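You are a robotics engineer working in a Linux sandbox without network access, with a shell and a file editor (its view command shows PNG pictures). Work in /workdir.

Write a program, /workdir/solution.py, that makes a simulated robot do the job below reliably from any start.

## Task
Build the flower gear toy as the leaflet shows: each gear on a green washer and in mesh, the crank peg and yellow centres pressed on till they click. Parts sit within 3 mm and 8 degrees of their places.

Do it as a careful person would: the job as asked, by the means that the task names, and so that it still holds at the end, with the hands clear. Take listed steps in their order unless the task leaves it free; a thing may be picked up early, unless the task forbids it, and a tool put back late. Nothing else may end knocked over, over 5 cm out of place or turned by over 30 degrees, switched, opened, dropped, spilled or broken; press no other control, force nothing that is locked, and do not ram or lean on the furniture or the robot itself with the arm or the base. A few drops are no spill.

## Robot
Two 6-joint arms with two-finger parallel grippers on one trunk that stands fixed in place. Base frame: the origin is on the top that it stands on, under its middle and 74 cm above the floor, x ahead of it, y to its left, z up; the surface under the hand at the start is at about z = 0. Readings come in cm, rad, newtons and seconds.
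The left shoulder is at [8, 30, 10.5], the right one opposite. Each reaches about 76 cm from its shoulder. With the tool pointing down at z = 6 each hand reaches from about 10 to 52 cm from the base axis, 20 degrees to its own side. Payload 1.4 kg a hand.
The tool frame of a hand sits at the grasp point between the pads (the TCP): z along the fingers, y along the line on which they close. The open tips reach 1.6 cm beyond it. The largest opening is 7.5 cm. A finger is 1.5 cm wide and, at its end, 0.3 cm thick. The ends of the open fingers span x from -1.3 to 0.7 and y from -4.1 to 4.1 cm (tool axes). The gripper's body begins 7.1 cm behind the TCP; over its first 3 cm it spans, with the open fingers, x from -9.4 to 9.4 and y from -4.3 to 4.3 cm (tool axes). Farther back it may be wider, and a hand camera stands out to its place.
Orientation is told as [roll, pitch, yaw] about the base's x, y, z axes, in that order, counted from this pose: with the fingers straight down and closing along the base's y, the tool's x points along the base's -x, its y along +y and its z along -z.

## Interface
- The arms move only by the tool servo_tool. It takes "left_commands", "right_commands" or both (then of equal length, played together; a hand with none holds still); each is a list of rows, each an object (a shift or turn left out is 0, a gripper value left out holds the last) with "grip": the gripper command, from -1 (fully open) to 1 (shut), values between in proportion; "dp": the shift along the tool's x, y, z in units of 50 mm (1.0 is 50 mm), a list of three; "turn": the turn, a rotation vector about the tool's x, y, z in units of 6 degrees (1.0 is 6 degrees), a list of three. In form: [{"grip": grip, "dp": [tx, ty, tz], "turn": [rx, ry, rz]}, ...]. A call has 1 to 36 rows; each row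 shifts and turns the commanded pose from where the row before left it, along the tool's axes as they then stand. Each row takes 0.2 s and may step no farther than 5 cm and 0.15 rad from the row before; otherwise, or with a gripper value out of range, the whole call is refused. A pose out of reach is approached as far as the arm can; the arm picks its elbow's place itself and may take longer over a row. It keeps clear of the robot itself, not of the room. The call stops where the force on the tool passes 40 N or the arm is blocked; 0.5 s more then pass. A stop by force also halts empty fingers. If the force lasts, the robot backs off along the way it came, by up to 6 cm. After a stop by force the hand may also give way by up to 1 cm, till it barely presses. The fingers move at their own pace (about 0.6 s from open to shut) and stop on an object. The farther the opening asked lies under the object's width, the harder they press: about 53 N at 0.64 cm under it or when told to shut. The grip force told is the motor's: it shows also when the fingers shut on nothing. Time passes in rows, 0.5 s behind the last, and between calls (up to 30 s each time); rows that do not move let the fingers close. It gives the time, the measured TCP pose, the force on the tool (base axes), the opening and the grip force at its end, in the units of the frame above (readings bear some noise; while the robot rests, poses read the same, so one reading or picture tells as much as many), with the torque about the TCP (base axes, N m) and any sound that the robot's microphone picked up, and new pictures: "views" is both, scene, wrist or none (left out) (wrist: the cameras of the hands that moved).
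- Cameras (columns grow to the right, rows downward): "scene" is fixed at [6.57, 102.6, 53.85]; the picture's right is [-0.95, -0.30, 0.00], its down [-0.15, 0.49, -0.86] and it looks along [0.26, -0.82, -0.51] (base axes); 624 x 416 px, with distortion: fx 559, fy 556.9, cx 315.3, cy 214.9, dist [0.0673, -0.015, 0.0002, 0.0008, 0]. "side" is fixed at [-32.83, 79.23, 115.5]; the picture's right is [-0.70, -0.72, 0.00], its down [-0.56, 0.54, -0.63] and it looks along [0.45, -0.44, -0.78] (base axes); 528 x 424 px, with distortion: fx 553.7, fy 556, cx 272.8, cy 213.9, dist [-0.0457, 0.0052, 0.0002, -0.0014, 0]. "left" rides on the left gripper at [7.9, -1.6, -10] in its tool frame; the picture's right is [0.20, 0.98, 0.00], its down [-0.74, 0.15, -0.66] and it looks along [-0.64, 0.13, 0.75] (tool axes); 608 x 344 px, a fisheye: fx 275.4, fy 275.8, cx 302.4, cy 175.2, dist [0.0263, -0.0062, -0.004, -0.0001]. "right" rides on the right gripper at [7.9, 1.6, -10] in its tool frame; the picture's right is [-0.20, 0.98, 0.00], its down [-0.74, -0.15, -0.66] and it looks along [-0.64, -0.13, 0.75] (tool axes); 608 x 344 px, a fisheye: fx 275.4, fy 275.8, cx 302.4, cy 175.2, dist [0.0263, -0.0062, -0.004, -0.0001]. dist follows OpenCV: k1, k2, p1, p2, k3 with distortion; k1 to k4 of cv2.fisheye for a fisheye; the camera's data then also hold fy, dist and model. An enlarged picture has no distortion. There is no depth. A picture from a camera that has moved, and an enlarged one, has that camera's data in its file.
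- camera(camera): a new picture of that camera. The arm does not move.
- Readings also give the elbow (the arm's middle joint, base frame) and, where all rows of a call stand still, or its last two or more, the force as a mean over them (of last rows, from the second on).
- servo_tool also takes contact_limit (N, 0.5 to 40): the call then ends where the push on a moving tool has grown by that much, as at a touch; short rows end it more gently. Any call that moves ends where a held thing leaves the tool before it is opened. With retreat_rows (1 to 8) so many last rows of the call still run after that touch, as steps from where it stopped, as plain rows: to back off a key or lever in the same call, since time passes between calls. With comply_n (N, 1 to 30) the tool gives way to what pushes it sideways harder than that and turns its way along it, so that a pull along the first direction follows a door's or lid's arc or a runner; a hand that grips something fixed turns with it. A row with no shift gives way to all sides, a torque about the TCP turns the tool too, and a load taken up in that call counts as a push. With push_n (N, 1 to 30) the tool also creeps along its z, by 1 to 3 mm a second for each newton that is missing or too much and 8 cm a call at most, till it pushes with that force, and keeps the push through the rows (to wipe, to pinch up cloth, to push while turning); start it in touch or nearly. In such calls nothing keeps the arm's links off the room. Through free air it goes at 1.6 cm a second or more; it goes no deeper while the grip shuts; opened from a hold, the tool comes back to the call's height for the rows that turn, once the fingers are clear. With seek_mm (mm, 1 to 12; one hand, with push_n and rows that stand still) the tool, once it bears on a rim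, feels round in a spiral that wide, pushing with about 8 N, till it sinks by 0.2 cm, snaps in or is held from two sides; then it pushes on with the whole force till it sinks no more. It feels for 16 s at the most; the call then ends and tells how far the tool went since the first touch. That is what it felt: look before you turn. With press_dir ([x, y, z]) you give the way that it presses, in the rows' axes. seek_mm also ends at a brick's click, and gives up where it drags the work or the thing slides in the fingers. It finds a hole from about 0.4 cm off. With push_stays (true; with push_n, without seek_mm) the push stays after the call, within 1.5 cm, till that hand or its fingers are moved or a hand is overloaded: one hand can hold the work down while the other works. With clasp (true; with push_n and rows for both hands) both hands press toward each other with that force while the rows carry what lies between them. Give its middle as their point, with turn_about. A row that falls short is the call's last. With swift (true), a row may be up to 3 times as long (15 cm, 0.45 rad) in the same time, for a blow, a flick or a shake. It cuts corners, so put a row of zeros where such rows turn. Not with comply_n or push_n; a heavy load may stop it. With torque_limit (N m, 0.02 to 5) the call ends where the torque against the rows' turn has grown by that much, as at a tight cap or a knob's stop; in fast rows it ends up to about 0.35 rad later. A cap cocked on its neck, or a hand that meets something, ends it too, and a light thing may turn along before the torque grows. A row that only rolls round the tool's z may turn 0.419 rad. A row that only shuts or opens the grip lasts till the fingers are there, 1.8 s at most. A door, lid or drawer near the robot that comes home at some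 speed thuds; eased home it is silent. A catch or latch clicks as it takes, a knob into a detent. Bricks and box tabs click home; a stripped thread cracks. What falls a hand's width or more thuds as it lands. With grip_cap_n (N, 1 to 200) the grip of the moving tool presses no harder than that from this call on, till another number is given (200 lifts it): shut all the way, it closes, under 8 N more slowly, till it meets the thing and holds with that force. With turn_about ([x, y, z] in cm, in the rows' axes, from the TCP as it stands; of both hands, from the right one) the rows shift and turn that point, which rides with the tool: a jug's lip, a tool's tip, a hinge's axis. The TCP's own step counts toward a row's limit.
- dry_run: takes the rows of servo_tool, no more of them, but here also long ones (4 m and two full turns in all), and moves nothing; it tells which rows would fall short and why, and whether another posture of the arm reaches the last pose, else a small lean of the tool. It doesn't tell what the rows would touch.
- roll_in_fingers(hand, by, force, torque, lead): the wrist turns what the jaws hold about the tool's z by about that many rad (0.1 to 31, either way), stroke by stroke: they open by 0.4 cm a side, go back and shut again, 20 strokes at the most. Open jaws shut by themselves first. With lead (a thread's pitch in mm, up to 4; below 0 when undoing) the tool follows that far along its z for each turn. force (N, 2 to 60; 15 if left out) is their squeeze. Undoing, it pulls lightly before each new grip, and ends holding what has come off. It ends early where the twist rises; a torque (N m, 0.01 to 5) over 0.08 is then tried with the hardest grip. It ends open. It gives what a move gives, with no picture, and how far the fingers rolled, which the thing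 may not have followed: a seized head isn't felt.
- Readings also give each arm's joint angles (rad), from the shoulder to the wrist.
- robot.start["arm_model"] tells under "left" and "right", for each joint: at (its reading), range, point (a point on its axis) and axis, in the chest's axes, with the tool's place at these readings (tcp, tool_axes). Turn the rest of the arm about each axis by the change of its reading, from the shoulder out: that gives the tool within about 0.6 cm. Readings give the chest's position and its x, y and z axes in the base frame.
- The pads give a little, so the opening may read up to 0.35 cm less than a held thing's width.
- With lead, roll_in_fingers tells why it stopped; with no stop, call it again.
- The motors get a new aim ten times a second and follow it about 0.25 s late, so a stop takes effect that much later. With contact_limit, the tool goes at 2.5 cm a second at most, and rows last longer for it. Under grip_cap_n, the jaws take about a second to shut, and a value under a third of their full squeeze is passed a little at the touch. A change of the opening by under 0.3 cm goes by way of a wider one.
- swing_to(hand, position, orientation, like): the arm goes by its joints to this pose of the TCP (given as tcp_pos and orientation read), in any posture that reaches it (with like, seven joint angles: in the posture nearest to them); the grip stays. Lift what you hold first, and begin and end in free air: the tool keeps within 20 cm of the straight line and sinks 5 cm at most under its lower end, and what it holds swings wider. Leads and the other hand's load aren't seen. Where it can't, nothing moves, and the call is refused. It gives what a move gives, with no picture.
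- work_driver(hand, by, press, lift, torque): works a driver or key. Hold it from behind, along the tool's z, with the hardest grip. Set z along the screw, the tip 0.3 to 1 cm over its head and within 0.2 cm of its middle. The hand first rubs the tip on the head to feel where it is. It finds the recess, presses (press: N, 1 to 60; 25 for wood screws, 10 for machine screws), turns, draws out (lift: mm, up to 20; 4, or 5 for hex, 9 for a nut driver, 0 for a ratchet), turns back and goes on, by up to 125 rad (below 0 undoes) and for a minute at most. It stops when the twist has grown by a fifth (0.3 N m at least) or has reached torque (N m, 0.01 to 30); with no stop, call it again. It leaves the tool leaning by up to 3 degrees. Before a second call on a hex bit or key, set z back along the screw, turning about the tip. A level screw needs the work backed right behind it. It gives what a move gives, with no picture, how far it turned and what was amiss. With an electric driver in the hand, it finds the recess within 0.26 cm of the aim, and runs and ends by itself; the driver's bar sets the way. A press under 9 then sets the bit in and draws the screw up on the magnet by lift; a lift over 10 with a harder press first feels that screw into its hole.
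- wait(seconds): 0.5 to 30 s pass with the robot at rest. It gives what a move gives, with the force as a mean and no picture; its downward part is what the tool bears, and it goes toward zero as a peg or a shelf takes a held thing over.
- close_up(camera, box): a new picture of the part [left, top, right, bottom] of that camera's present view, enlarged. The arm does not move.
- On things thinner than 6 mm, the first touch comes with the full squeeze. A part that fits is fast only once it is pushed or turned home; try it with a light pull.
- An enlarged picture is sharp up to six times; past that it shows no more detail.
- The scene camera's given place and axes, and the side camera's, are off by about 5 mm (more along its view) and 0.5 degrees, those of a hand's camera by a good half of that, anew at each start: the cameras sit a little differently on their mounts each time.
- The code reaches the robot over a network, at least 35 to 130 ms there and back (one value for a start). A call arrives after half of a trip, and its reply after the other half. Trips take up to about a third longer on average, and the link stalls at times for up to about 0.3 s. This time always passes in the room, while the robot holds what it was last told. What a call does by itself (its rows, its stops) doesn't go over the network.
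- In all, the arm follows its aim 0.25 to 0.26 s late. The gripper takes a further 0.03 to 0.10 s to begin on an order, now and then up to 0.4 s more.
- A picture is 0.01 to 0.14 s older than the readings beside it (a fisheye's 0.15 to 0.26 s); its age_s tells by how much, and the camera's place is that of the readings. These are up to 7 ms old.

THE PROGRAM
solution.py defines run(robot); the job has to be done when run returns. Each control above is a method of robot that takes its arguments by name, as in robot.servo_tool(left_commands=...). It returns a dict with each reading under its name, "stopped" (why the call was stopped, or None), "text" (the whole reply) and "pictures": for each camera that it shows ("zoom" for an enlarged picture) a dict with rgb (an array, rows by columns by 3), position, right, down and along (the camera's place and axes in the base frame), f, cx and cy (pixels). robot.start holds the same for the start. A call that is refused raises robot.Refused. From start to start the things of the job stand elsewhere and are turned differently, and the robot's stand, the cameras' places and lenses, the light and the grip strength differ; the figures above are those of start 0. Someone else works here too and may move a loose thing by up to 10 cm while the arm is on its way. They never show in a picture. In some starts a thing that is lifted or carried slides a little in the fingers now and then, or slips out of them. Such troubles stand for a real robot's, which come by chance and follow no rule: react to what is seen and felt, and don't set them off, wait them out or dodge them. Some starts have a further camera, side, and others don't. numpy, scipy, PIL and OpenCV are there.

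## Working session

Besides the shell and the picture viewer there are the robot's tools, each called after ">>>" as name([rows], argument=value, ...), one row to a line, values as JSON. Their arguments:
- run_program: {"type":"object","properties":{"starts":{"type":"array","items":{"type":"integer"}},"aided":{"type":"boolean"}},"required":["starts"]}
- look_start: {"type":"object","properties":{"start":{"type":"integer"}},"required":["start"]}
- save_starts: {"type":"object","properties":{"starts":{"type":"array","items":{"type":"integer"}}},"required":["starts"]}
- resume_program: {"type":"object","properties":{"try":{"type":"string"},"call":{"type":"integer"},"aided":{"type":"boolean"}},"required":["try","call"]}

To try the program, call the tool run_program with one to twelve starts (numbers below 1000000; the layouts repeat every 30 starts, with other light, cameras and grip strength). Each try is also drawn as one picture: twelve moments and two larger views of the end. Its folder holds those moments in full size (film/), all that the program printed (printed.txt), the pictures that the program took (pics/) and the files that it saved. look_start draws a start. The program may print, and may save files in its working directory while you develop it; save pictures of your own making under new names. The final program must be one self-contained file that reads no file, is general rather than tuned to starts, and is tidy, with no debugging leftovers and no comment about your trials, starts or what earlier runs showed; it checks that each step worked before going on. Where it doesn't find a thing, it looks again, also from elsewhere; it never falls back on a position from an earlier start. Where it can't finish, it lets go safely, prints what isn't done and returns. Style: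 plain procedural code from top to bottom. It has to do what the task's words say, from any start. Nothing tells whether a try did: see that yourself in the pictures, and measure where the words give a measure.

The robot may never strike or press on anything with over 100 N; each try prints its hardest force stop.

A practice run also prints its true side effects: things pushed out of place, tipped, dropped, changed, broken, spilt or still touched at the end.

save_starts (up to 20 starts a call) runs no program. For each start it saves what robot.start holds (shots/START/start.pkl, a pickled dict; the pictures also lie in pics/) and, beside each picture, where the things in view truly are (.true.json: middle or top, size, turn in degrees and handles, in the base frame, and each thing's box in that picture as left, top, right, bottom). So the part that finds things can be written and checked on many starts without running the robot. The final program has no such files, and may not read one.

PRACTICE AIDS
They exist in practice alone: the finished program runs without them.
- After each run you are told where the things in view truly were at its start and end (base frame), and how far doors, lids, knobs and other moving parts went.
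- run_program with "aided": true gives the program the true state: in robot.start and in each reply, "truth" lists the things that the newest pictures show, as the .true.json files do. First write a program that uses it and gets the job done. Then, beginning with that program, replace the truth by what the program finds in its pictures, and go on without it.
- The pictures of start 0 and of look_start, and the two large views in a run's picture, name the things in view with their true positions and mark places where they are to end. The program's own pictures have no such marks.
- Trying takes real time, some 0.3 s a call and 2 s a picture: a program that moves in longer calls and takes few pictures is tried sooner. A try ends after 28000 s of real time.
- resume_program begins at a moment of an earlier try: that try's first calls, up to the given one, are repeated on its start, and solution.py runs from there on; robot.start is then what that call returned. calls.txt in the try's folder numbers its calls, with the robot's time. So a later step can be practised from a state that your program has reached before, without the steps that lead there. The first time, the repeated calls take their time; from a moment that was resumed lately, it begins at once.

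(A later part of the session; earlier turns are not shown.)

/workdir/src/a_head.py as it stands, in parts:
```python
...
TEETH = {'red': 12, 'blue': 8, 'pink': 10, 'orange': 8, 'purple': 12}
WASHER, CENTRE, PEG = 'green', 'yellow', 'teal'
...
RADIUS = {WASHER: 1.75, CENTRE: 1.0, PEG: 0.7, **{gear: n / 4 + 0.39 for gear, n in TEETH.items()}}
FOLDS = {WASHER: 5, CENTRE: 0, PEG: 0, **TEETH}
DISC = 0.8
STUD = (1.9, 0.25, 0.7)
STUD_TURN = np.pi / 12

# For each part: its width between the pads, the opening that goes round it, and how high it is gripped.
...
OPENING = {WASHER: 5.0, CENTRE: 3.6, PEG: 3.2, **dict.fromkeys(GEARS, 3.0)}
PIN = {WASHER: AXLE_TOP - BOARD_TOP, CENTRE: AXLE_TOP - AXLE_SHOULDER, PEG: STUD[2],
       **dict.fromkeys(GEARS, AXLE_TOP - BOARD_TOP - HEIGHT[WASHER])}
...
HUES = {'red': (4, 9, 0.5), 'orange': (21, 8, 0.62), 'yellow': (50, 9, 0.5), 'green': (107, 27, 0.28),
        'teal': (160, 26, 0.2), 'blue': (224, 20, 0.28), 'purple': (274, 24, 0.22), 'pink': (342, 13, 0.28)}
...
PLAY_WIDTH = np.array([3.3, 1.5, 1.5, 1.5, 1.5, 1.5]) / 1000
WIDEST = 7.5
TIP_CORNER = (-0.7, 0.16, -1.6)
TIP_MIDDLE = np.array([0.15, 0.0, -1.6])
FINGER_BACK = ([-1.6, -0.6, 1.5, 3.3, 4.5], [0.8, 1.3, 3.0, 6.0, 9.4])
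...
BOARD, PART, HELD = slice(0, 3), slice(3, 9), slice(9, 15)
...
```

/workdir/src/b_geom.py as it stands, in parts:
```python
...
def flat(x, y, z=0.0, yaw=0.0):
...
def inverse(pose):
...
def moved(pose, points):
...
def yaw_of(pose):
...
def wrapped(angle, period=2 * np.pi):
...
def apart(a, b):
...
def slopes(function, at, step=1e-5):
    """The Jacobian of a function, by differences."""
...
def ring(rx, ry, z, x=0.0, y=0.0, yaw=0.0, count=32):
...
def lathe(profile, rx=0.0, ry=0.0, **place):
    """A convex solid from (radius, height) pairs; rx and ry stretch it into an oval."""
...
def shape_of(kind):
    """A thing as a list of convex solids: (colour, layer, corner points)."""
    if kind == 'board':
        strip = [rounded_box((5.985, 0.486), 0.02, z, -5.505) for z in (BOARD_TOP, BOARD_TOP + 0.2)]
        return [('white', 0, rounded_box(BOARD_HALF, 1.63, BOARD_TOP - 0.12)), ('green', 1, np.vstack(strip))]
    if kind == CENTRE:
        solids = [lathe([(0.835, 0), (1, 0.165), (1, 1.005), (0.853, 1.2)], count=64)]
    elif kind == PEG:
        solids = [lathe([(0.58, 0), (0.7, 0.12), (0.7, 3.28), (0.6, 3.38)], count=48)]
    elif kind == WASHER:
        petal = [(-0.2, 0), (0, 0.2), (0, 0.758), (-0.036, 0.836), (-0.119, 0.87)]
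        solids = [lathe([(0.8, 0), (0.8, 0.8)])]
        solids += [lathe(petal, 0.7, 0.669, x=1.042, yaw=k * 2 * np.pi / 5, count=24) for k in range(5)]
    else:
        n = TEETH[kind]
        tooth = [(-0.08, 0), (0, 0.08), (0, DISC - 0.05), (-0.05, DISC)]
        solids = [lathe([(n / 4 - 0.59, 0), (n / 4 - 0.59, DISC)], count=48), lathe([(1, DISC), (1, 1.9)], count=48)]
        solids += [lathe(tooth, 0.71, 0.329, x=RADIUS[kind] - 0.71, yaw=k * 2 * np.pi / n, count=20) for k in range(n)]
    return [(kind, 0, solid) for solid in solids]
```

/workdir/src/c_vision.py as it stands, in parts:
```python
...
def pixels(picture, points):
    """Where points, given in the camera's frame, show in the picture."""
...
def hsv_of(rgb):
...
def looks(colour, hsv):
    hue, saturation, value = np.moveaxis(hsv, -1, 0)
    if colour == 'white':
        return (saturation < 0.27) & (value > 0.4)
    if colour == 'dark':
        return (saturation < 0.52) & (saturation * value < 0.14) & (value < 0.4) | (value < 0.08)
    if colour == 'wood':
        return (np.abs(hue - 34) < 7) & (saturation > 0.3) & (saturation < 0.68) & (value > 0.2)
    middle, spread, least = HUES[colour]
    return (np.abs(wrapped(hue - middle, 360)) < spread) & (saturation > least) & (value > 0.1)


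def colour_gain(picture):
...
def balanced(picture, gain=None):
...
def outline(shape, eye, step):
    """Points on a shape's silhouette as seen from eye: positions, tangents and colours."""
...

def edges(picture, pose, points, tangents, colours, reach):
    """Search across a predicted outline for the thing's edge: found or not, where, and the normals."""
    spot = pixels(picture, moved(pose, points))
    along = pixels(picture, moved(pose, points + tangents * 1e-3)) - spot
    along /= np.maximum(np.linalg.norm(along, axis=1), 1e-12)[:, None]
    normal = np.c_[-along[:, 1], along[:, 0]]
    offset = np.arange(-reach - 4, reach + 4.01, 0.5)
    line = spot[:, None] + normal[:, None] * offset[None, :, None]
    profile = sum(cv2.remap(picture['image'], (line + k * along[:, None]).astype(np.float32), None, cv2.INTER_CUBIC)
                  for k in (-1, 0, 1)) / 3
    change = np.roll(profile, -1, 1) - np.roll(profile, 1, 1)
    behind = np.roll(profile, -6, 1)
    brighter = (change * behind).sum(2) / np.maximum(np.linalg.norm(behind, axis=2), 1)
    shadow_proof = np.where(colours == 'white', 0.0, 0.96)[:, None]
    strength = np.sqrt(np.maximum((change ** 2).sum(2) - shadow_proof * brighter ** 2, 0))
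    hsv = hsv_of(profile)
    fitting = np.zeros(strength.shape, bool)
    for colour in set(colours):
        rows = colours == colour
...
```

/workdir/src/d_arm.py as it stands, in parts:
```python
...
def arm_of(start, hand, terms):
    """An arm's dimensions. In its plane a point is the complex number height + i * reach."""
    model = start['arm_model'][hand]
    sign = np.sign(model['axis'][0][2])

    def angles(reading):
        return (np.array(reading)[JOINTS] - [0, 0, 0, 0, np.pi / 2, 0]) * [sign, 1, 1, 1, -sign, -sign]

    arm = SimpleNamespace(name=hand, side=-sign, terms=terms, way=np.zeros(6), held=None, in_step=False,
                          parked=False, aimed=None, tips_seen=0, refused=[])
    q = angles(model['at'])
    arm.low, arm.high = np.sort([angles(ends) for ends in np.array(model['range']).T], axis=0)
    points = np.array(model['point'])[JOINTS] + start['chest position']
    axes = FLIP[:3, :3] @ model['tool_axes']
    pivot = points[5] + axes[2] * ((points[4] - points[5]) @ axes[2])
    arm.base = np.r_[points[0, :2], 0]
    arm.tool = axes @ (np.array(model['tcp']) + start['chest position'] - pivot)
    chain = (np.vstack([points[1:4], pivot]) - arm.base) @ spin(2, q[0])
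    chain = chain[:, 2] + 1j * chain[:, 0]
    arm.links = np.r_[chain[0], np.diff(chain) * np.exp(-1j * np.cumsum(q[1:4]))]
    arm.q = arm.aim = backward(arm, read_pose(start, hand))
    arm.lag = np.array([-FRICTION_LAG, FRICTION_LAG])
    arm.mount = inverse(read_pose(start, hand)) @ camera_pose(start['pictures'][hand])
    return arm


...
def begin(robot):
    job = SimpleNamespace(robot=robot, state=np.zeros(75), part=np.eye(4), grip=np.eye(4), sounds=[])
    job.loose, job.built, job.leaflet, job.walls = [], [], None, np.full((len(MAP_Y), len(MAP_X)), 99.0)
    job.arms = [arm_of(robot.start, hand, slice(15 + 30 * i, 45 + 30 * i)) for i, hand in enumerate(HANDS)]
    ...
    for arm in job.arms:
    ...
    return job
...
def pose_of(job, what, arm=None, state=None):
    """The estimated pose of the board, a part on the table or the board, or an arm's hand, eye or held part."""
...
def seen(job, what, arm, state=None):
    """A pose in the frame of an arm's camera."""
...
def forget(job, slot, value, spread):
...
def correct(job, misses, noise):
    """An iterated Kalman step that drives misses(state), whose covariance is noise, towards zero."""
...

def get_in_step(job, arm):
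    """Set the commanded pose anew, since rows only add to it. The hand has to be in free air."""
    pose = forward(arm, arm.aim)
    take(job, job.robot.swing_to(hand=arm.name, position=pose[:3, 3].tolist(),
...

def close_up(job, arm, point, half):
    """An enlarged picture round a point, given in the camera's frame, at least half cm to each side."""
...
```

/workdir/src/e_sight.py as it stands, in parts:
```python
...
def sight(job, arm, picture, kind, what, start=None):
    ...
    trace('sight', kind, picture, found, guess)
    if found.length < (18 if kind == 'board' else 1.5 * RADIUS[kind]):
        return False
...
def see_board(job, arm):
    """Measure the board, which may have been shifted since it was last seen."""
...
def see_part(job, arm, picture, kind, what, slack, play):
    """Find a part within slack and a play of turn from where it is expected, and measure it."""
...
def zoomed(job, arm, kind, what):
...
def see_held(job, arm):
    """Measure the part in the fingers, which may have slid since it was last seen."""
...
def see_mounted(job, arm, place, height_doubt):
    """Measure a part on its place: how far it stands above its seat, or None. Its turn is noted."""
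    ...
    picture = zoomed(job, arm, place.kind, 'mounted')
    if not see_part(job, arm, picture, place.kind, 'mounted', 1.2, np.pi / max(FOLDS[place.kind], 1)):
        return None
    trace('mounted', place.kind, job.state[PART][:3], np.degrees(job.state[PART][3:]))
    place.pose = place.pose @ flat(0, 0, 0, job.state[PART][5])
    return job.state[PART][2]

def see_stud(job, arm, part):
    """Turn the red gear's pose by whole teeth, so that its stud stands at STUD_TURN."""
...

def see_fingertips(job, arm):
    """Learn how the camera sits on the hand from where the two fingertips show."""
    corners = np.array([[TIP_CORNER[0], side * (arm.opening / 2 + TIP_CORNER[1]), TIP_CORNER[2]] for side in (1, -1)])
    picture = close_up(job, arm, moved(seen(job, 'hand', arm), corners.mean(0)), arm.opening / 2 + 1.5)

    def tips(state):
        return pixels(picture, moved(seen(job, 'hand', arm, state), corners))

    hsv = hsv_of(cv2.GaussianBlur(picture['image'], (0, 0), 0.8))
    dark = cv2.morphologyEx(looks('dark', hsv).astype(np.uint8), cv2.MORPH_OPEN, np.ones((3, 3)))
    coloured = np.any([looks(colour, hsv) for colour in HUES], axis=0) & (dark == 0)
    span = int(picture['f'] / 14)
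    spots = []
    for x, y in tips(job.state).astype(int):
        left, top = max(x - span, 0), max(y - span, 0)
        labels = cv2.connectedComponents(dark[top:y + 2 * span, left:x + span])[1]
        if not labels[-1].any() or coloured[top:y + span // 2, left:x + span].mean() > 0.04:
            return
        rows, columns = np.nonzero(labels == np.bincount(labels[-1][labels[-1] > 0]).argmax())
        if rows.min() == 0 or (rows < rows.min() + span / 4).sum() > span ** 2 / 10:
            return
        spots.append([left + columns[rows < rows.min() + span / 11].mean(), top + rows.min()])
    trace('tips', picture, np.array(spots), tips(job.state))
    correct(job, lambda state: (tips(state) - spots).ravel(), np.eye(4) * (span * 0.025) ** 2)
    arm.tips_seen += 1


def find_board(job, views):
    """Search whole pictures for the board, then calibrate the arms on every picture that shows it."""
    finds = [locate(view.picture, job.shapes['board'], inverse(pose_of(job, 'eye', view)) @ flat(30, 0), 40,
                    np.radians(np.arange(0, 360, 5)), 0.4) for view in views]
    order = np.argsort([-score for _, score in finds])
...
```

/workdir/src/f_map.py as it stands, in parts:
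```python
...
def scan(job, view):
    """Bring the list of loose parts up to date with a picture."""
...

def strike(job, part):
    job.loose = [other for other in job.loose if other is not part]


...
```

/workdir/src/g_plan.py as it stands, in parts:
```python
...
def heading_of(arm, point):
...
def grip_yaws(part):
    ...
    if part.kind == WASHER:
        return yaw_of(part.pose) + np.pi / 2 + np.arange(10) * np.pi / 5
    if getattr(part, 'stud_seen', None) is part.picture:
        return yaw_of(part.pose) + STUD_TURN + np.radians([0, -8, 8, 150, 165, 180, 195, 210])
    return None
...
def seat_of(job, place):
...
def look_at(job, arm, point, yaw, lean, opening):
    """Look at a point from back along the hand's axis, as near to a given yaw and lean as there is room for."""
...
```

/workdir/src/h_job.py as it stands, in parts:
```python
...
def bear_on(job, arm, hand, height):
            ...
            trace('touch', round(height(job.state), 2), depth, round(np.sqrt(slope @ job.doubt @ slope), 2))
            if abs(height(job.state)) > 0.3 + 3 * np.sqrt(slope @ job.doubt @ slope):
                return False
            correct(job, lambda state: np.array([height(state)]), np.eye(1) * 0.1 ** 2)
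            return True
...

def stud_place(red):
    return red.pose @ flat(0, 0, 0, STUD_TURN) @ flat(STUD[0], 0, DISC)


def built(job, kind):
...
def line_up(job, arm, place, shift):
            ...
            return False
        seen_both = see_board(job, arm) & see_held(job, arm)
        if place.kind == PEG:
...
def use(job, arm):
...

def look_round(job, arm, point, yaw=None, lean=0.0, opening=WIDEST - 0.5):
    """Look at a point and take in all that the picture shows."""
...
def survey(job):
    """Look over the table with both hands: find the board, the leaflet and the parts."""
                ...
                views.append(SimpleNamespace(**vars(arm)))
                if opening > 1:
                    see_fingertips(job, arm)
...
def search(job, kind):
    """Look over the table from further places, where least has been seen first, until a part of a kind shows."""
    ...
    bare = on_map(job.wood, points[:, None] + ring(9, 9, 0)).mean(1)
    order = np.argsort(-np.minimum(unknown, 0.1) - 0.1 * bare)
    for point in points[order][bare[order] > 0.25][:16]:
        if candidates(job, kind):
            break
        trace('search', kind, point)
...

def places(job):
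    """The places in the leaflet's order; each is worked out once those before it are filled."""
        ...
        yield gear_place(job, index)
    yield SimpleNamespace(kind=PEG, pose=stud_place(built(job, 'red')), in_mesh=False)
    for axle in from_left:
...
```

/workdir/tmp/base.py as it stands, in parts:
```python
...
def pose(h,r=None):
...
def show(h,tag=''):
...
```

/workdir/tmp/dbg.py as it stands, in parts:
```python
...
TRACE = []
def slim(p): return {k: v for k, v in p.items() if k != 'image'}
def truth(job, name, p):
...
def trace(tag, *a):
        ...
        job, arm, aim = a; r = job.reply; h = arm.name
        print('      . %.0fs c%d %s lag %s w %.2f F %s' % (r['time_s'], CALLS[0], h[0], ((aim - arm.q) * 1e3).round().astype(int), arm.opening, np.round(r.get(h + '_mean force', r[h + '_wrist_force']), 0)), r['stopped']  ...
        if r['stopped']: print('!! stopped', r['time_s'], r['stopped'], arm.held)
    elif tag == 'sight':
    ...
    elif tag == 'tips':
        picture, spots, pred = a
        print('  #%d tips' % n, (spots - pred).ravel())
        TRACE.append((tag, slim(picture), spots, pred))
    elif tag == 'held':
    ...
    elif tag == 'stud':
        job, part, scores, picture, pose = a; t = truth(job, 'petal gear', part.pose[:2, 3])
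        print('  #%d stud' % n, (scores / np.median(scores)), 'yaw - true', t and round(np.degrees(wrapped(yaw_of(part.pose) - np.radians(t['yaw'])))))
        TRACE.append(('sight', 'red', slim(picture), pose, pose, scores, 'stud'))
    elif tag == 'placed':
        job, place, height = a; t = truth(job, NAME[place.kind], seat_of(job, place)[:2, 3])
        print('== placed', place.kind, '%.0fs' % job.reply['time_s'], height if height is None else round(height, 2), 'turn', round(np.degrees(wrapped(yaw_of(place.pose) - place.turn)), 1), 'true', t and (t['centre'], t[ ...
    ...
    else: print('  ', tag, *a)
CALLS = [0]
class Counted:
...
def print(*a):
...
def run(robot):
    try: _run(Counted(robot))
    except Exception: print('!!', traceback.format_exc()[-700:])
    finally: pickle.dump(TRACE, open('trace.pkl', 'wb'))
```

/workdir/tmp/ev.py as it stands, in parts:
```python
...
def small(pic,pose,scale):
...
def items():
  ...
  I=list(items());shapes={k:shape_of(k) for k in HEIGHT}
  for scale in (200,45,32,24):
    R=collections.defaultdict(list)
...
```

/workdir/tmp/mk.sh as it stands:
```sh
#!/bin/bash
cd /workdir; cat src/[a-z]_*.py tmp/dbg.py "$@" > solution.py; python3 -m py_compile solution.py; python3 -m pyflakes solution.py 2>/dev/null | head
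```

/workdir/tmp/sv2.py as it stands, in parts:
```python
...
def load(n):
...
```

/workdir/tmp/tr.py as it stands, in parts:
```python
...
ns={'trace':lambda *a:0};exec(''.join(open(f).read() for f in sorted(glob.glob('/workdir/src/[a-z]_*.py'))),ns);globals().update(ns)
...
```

View /workdir/tmp/a.png

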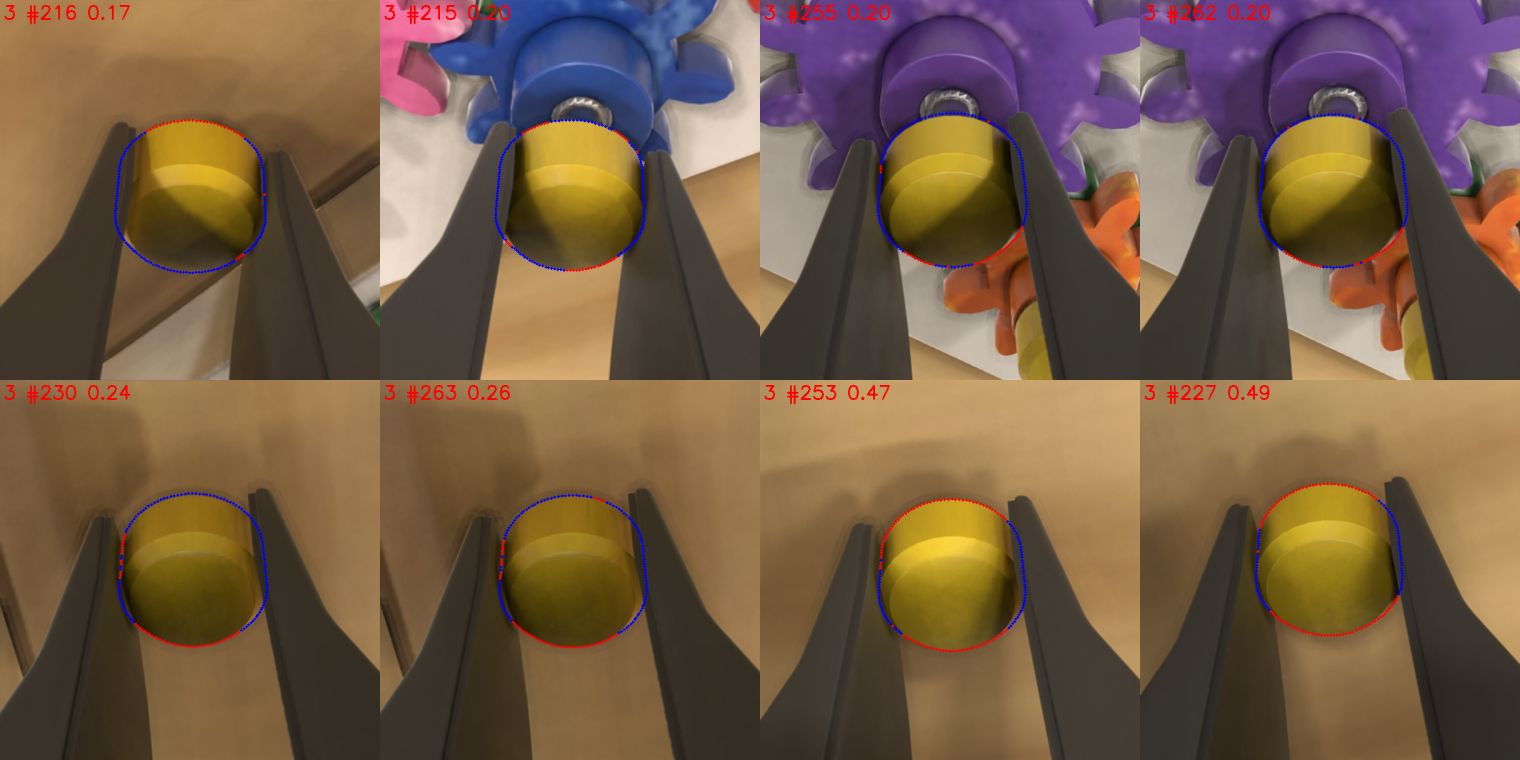

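```bash
cd /workdir && python3 - <<'E'
import re
def sub(f,a,b,n=1):
    s=open('src/'+f).read();assert s.count(a)>=1,(f,a);open('src/'+f,'w').write(s.replace(a,b) if n==0 else s.replace(a,b,n))
sub('a_head.py','STUD = (1.9, 0.25, 0.7)\nSTUD_TURN = np.pi / 12\n','STUD_OFFSET, STUD_HEIGHT = 2.1, 0.8\n')
sub('a_head.py','PEG: STUD[2]','PEG: STUD_HEIGHT')
sub('b_geom.py',"    if kind == CENTRE:\n","    if kind == 'stud':\n        return [('red', 0, lathe([(0.3, 0), (0.3, STUD_HEIGHT - 0.12), (0.18, STUD_HEIGHT)]))]\n    if kind == CENTRE:\n")
sub('c_vision.py',"        return (saturation < 0.52) & (saturation * value < 0.14) & (value < 0.4) | (value < 0.08)\n",
"        return (saturation < np.where(hue < 70, 0.52, 0.36)) & (saturation * value < 0.14) & (value < 0.4) | (value < 0.08)\n")
sub('c_vision.py',"    middle, spread, least = HUES[colour]\n","    middle, spread, least = HUES[colour]\n    if colour == CENTRE:\n        spread = np.where(saturation > 0.74, spread + 4, spread)\n")
sub('c_vision.py','''def edges(picture, pose, points, tangents, colours, reach):
    """Search across a predicted outline for the thing's edge: found or not, where, and the normals."""
    spot = pixels(picture, moved(pose, points))
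    along = pixels(picture, moved(pose, points + tangents * 1e-3)) - spot
    along /= np.maximum(np.linalg.norm(along, axis=1), 1e-12)[:, None]
    normal = np.c_[-along[:, 1], along[:, 0]]
    offset = np.arange(-reach - 4, reach + 4.01, 0.5)
    line = spot[:, None] + normal[:, None] * offset[None, :, None]
    profile = sum(cv2.remap(picture['image'], (line + k * along[:, None]).astype(np.float32), None, cv2.INTER_CUBIC)
                  for k in (-1, 0, 1)) / 3
''','''def across(picture, pose, points, tangents, offset):
    """The colours at offsets (in pixels) across an outline, with the outline's pixels and normals."""
    spot = pixels(picture, moved(pose, points))
    along = pixels(picture, moved(pose, points + tangents * 1e-3)) - spot
    along /= np.maximum(np.linalg.norm(along, axis=1), 1e-12)[:, None]
    normal = np.c_[-along[:, 1], along[:, 0]]
    line = spot[:, None] + normal[:, None] * offset[None, :, None]
    profile = sum(cv2.remap(picture['image'], (line + k * along[:, None]).astype(np.float32), None, cv2.INTER_CUBIC)
                  for k in (-1, 0, 1)) / 3
    return profile, spot, normal


def edges(picture, pose, points, tangents, colours, reach):
    """Search across a predicted outline for the thing's edge: found or not, where, and the normals."""
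    offset = np.arange(-reach - 4, reach + 4.01, 0.5)
    profile, spot, normal = across(picture, pose, points, tangents, offset)
''')
E
cd tmp && sed -i 's/for scale in (200,45,32,24)/for scale in (28,)/' ev.py && python3 ev.py && cat > t.py <<'E'
from ev import *
def studscore(picture,pose):
    sc=[]
    for tooth in range(12):
        stud=pose@flat(0,0,0,tooth*np.pi/6)@flat(STUD_OFFSET,0,DISC)
        P,D,_=outline(shape_of('stud'),inverse(stud)[:3,3],0.04)
        prof=across(picture,stud,P,D,np.arange(-2,2.1,1))[0]
        sh=np.log(np.maximum(prof,0)+20)
        step=np.linalg.norm(np.diff(sh,axis=1),axis=2).max(1)
        sc.append(np.log(step+0.01).mean())
    return np.exp(sc)
for s in (3,9,0):
    T=pickle.load(open(f'/workdir/runs/022_start{s}/trace.pkl','rb'))
    c=0
    for n,t in enumerate(T):
        if t[0]=='sight' and t[1]=='red' and t[2].get('model')!='fisheye':
            c+=1
            if c>6: break
            sc=studscore(balanced(small(t[2],t[3],28),t[2]['gain']),t[3]);print(s,n,(sc/np.median(sc)).round(1),sc.argmax(),'%.2f'%(sc.max()/np.sort(sc)[-2]))
E
python3 t.py
```

```text
28
   ('gear', 'held') 33 share min 0.41 mean 0.56 noise 0.42 moved 0.03 max 0.16 ray -0.31
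   ('gear', 'loose') 3 share min 0.60 mean 0.68 noise 0.42 moved 0.03 max 0.05 ray 0.81
   ('gear', 'mounted') 30 share min 0.36 mean 0.46 noise 0.48 moved 0.12 max 0.45 ray -0.66
   ('green', 'held') 38 share min 0.28 mean 0.53 noise 0.23 moved 0.21 max 0.43 ray -1.52
   ('green', 'mounted') 15 share min 0.49 mean 0.62 noise 0.25 moved 0.05 max 0.10 ray -1.25
   ('teal', 'held') 18 share min 0.22 mean 0.30 noise 0.21 moved 0.15 max 0.65 ray -0.77
   ('teal', 'mounted') 1 share min 0.37 mean 0.37 noise 0.89 moved 2.82 max 2.82 ray -0.58
   ('yellow', 'held') 25 share min 0.23 mean 0.41 noise 0.21 moved 0.09 max 0.26 ray -1.50
   ('yellow', 'mounted') 5 share min 0.71 mean 0.79 noise 0.20 moved 0.08 max 0.17 ray -0.62
3 72 [1.7 5.5 1.  1.3 0.9 0.6 0.6 0.8 0.7 1.2 1.1 1. ] 1 3.18
3 73 [1.7 5.6 1.  1.3 0.9 0.6 0.6 0.8 0.7 1.2 1.1 1. ] 1 3.20
3 75 [1.3 6.2 0.8 0.7 1.3 0.7 0.7 1.2 0.7 1.3 2.1 0.6] 1 2.94
3 77 [1.3 5.6 0.9 0.5 1.1 0.6 0.6 1.1 0.5 1.1 2.  0.4] 1 2.85
3 79 [1.7 6.9 1.2 1.  0.9 0.5 0.6 1.  0.5 1.  1.3 0.8] 1 4.14
3 103 [2.1 1.7 1.4 1.2 1.  0.7 0.6 0.8 0.5 1.  1.1 1. ] 0 1.23
9 58 [ 1.2  1.5  1.   0.9 13.7  1.5  1.   0.7  0.8  0.9  1.4  0.9] 4 8.92
9 59 [ 1.2  1.5  0.9  0.9 13.9  1.6  1.1  0.7  0.8  0.9  1.6  0.9] 4 8.77
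9 61 [4.2 0.9 0.7 0.7 1.  1.4 0.7 1.  2.1 1.3 0.6 1.3] 0 2.00
9 63 [4.2 0.6 0.6 0.7 1.  1.7 0.5 1.5 1.7 1.  0.7 1.7] 0 2.41
9 65 [4.5 0.7 0.7 0.5 0.8 0.9 1.9 1.3 1.8 1.1 0.8 1.1] 0 2.42
9 87 [2.7 1.1 0.5 0.6 0.6 0.9 0.8 1.9 1.2 1.  1.3 1. ] 0 1.40
0 65 [5.6 2.4 1.4 0.9 0.9 0.8 1.1 0.6 0.8 0.8 1.1 1.3] 0 2.32
0 66 [5.5 2.3 1.4 0.9 0.9 0.7 1.1 0.6 0.8 0.8 1.1 1.3] 0 2.39
0 68 [1.3 4.2 0.8 1.4 2.2 0.8 1.  0.8 1.  0.7 1.1 0.7] 1 1.88
0 70 [1.4 4.1 1.  1.6 2.3 0.9 0.9 0.9 1.  0.8 1.1 0.7] 1 1.84
0 72 [10.8  5.2  1.4  1.1  0.9  0.8  1.1  0.8  0.8  0.8  0.9  1.3] 0 2.08
0 90 [5.7 2.3 1.5 1.  0.9 0.9 1.  0.5 0.8 0.8 1.1 1.4] 0 2.42
```

```bash
cd /workdir && cat > tmp/ed.py <<'E'
import re
def sub(f,a,b,n=1):
    p='/workdir/src/'+f if '/' not in f else f
    s=open(p).read();assert s.count(a)>=1,(f,a);open(p,'w').write(s.replace(a,b) if n==0 else s.replace(a,b,n))
def fn(f,name,new):
    p='/workdir/src/'+f;s=open(p).read()
    m=re.search(r'^def %s\(.*?(?=^\S|\Z)'%name,s,re.S|re.M);assert m,(f,name)
    open(p,'w').write(s[:m.start()]+(new.strip('\n')+'\n\n\n' if new.strip() else '')+s[m.end():])
E
cd tmp && python3 - <<'E'
from ed import *
fn('d_arm.py','close_up','''
def close_up(job, arm, point, half, scale=28):
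    """An enlarged picture round a point in the camera's frame, half cm to each side, with scale pixels to the cm."""
    height, width = arm.picture['rgb'].shape[:2]
    size = int(np.clip(half * arm.picture['f'] / np.linalg.norm(point), 52, height // 2))
    x, y = np.clip(pixels(arm.picture, point), size, [width - size, height - size]).astype(int).tolist()
    zoom = job.robot.close_up(camera=arm.name, box=[x - size, y - size, x + size, y + size])['pictures']['zoom']
    k = min(scale * np.linalg.norm(point) / zoom['f'], 1)
    rgb = cv2.resize(zoom['rgb'].astype(np.float32), None, fx=k, fy=k, interpolation=cv2.INTER_AREA)
    return balanced({'rgb': rgb, 'f': zoom['f'] * k, 'cx': (zoom['cx'] + 0.5) * k - 0.5,
                     'cy': (zoom['cy'] + 0.5) * k - 0.5}, arm.picture['gain'])
''')
fn('e_sight.py','see_stud','''
def stud_turn(job, arm, picture, what):
    """The turn by whole teeth that brings the red gear's x axis to its stud, or None if the stud does not show."""
    turns, scores = np.arange(TEETH['red']) * 2 * np.pi / TEETH['red'], []
    for turn in turns:
        stud = seen(job, what, arm) @ flat(0, 0, 0, turn) @ flat(STUD_OFFSET, 0, DISC)
        points, tangents, _ = outline(shape_of('stud'), inverse(stud)[:3, 3], 0.04)
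        shading = np.log(np.maximum(across(picture, stud, points, tangents, np.arange(-2, 3))[0], 0) + 20)
        scores.append(np.log(np.linalg.norm(np.diff(shading, axis=1), axis=2).max(1) + 0.01).mean())
    trace('stud', job, pose_of(job, what) @ flat(0, 0, 0, turns[np.argmax(scores)]), np.exp(scores), picture, seen(job, what, arm))
    return turns[np.argmax(scores)] if np.diff(np.sort(scores))[-1] > 0.3 else None


def see_stud(job, arm, part):
    """Turn the loose red gear's pose so that its stud stands on the x axis."""
    job.part = flat(*part.pose[:3, 3], yaw_of(part.pose))
    forget(job, PART, 0, [0.6, 0.6, 0.005, 0.003, 0.003, 0.1])
    picture = zoomed(job, arm, 'red', 'loose')
    turn = stud_turn(job, arm, picture, 'loose') if see_part(job, arm, picture, 'red', 'loose', 0.6, 0.11) else None
    if turn is not None:
        part.pose, part.stud_seen = pose_of(job, 'loose') @ flat(0, 0, 0, turn), part.picture
''')
fn('e_sight.py','see_fingertips','''
def see_fingertips(job, arm):
    """Learn how the camera sits on the hand from where the wide open fingertips show. They are what stays dark."""
    corners = np.array([[TIP_CORNER[0], side * (WIDEST / 2 + TIP_CORNER[1]), TIP_CORNER[2]] for side in (1, -1)])
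    picture = close_up(job, arm, moved(inverse(arm.mount), corners.mean(0)), WIDEST / 2 + 1.5, 56)
    arm.shades.append(looks('dark', hsv_of(cv2.GaussianBlur(picture['image'], (0, 0), 0.8))))
    if len(arm.shades) < 2:
        return

    def misses(state):
        return (pixels(picture, moved(seen(job, 'hand', arm, state), corners)) - spots).ravel()

    dark = cv2.morphologyEx((np.mean(arm.shades, 0) > 0.6).astype(np.uint8), cv2.MORPH_OPEN, np.ones((3, 3)))
    span, spots = int(picture['f'] / 14), []
    for x, y in pixels(picture, moved(seen(job, 'hand', arm), corners)).astype(int):
        left, top = max(x - span, 0), max(y - span, 0)
        labels = cv2.connectedComponents(dark[top:y + 2 * span, left:x + span])[1]
        if not labels[-1].any():
            return
        rows, columns = np.nonzero(labels == np.bincount(labels[-1][labels[-1] > 0]).argmax())
        tip = rows < rows.min() + span / 4
        trace('wedge', rows.min(), round(tip.sum() / span ** 2, 3), round(np.ptp(columns[tip]) / span, 2))
        if rows.min() == 0 or np.ptp(columns[tip]) > span / 2 or tip.sum() < span ** 2 / 30:
            return
        spots.append([left + columns[rows < rows.min() + span / 11].mean(), top + rows.min()])
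    noise, slope, miss = np.eye(4) * (span * 0.02) ** 2, slopes(misses, job.state), misses(job.state)
    trace('tips', picture, np.array(spots), miss, miss @ np.linalg.solve(slope @ job.doubt @ slope.T + noise, miss))
    if miss @ np.linalg.solve(slope @ job.doubt @ slope.T + noise, miss) < 25:
        correct(job, misses, noise)
        arm.knows_tips = True
''')
sub('d_arm.py','tips_seen=0','knows_tips=False, shades=[]')
sub('e_sight.py',"1.5 * RADIUS[kind])","1.2 * RADIUS[kind])")
sub('e_sight.py',"""    if not see_part(job, arm, picture, place.kind, 'mounted', 1.2, np.pi / max(FOLDS[place.kind], 1)):
        return None
""","""    if not see_part(job, arm, picture, place.kind, 'mounted', 1.2, np.pi / max(FOLDS[place.kind], 1)):
        return None
    arm.zoom = picture
""")
sub('g_plan.py',"yaw_of(part.pose) + STUD_TURN + np","yaw_of(part.pose) + np")
fn('h_job.py','stud_place','''
def stud_place(red):
    return red.pose @ flat(STUD_OFFSET, 0, DISC)
''')
sub('h_job.py',"seen_both = see_board(job, arm) & see_held(job, arm)","board_seen = see_board(job, arm)\n        see_held(job, arm)")
sub('h_job.py',"seen_both","board_seen",0)
fn('h_job.py','look_round','''
def look_round(job, arm, point, yaw=None, lean=0.0, opening=WIDEST):
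    """Look at a point and take in all that the picture shows."""
    use(job, arm)
    opening = opening if arm.knows_tips else WIDEST
    if not look_at(job, arm, point, heading_of(arm, point) if yaw is None else yaw, lean, opening):
        return False
    if not arm.knows_tips:
        see_fingertips(job, arm)
    see_board(job, arm)
    scan(job, arm)
    return True
''')
sub('h_job.py',"""            get_in_step(job, arm)
            for place, opening in zip(stances, (7, 3, 0.3)):
""","""            if arm.opening > WIDEST - 0.15:
                see_fingertips(job, arm)
            get_in_step(job, arm)
            for place, opening in zip(stances, (WIDEST, 3, 0.3)):
""")
sub('h_job.py',"if opening > 1:","if opening == WIDEST and not arm.knows_tips:")
sub('h_job.py',"""    order = np.argsort(-np.minimum(unknown, 0.1) - 0.1 * bare)
    for point in points[order][bare[order] > 0.25][:16]:
""","""    order = np.argsort(-np.minimum(unknown, 0.1) - 0.1 * bare)
    near = [job.missed[kind] + step for step in ring(7, 7, 0, count=4)] if kind in job.missed else []
    for point in [*near, *points[order][bare[order] > 0.25][:16]]:
""")
sub('f_map.py',"def strike(job, part):\n","def strike(job, part):\n    job.missed[part.kind] = part.pose[:3, 3]\n")
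sub('d_arm.py',"grip=np.eye(4), sounds=[])","grip=np.eye(4), sounds=[], missed={})")
sub('h_job.py',"""def places(job):""","""def find_stud(job):
    \"\"\"Look at the red gear on its axle until its stud shows.\"\"\"
    red = built(job, 'red')
    point = seat_of(job, red)[:3, 3] + [0, 0, DISC]
    arm = min(job.arms, key=lambda arm: apart(point, arm.base))
    for turn in (0, 0.7, -0.7, 1.4, -1.4):
        if look_round(job, arm, point, heading_of(arm, point) + turn) and see_mounted(job, arm, red, 0.05) is not None:
            turn = stud_turn(job, arm, arm.zoom, 'mounted')
            if turn is not None:
                red.pose = red.pose @ flat(0, 0, 0, turn)
                break
    return stud_place(red)


def places(job):""")
sub('h_job.py',"pose=stud_place(built(job, 'red')), in_mesh","pose=find_stud(job), in_mesh")
sub('h_job.py',"            if abs(height(job.state)) > 0.3 + 3","            if abs(height(job.state)) > 0.35 + 3")
sub('h_job.py',"correct(job, lambda state: np.array([height(state)]), np.eye(1) * 0.1 ** 2)","correct(job, lambda state: np.array([height(state) - GIVE]), np.eye(1) * 0.1 ** 2)")
sub('a_head.py',"WIDEST = 7.5\n","WIDEST = 7.5\nGIVE = 0.07\n")
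D='/workdir/tmp/dbg.py'
sub(D,"""        picture, spots, pred = a
        print('  #%d tips' % n, (spots - pred).ravel())
        TRACE.append((tag, slim(picture), spots, pred))""","""        picture, spots, miss, chi = a
        print('  #%d tips' % n, miss, 'chi %.1f' % chi)
        TRACE.append((tag, slim(picture), spots, miss))""")
sub(D,"job, part, scores, picture, pose = a; t = truth(job, 'petal gear', part.pose[:2, 3])","job, world, scores, picture, pose = a; t = truth(job, 'petal gear', world[:2, 3])")
sub(D,"wrapped(yaw_of(part.pose) -","wrapped(yaw_of(world) -")
sub(D,"if not k.startswith(('left_', 'right_', 'chest'))","if not k.startswith(('left', 'right', 'chest', 'stops so'))")
sub(D,"def slim(p): return {k: v for k, v in p.items() if k != 'image'}","def slim(p): return {k: np.clip(v + 0.5 * (v.dtype != np.uint8), 0, 255).astype(np.uint8) if k == 'rgb' else v for k, v in p.items() if k != 'image'}")
sub(D,"        if r['stopped']: print('!! stopped', r['time_s'], r['stopped'], arm.held)","        if r['stopped']: print('!! stopped', r['time_s'], 'c%d' % CALLS[0], r['stopped'][:110], arm.held)\n        if r['time_s'] > CALLS[1] + 330 or r['time_s'] > 1400: raise SystemError('time')")
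sub(D,"CALLS = [0]","CALLS = [0, 0]")
sub(D,"        job, place, height = a;","        CALLS[1] = a[0].reply['time_s']\n        job, place, height = a;")
sub(D,"    except Exception: print","    except SystemError: print('!! cut off')\n    except Exception: print")
E
cd /workdir && grep -n "STUD_TURN\|STUD\[" src/*.py; tmp/mk.sh; cat > tmp/t.py <<'E'
from tr import *
import tr,json
np.set_printoptions(precision=2,suppress=True,linewidth=200)
def trace(tag,*a): print('  ',tag,*(a[2:] if tag=='tips' else a))
tr.ns['trace']=trace
# offline check of the wedge test with wide-open survey zooms (opening 7.0 there)
tr.ns['WIDEST']=7.0
for n in (0,5,10,13,24):
    st,out,fx=pickle.load(open(f'/workdir/runs/020_start{n}/survey.pkl','rb'))
    rb=SimpleNamespace(start=st);job=begin(rb)
    for o in out:
        a=job.arms[o['name']=='right'];a.picture=balanced(o['picture'])
        if 'zoom' in o and o['opening']>6:
            rb.close_up=lambda **k:{'pictures':{'zoom':o['zoom']}};see_fingertips(job,a);see_fingertips(job,a);print(n,a.name,a.knows_tips)
E
cd tmp; python3 t.py
```

```text
   wedge 57 0.101 0.51
0 left False
   wedge 57 0.09 0.46
   wedge 58 0.089 0.48
   tips [-11.07  -4.4   -5.    -5.35] 0.4559143131070043
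0 right True
   wedge 55 0.091 0.48
   wedge 56 0.083 0.44
   tips [ 9.62 -2.41 13.62 -3.14] 0.5204094337365228
5 left True
   wedge 46 0.096 0.5
   wedge 51 0.098 0.52
5 right False
   wedge 47 0.094 0.49
   wedge 47 0.092 0.45
   tips [7.18 6.95 8.98 6.78] 0.31744986674582926
10 left True
   wedge 65 0.083 0.44
   wedge 63 0.094 0.48
   tips [ -0.93 -12.89 -10.27 -10.71] 0.9574131027711341
10 right True
   wedge 63 0.092 0.48
   wedge 61 0.085 0.46
   tips [ -2.69 -10.07  -1.45  -8.27] 0.8047593442942094
13 left True
   wedge 48 0.081 0.46
   wedge 51 0.088 0.48
   tips [-10.85   4.     1.04   1.09] 1.1323046462157336
13 right True
   wedge 64 0.091 0.5
   wedge 58 0.09 0.48
   tips [-13.09 -11.89   5.88  -5.85] 4.707228203852242
24 left True
   wedge 49 0.075 0.42
   wedge 52 0.092 0.5
   tips [ 3.22  3.07 11.84  0.35] 0.9043782431088532
24 right True
```

```bash
cd /workdir && sed -i 's|np.ptp(columns\[tip\]) > span / 2 or tip.sum() < span \*\* 2 / 30|np.ptp(columns[tip]) > 0.62 * span or tip.sum() < span ** 2 / 18|' src/e_sight.py && tmp/mk.sh; df -h /workdir | tail -1
```

```text
/dev/vda        252G  4.6G   77G   6% /
```

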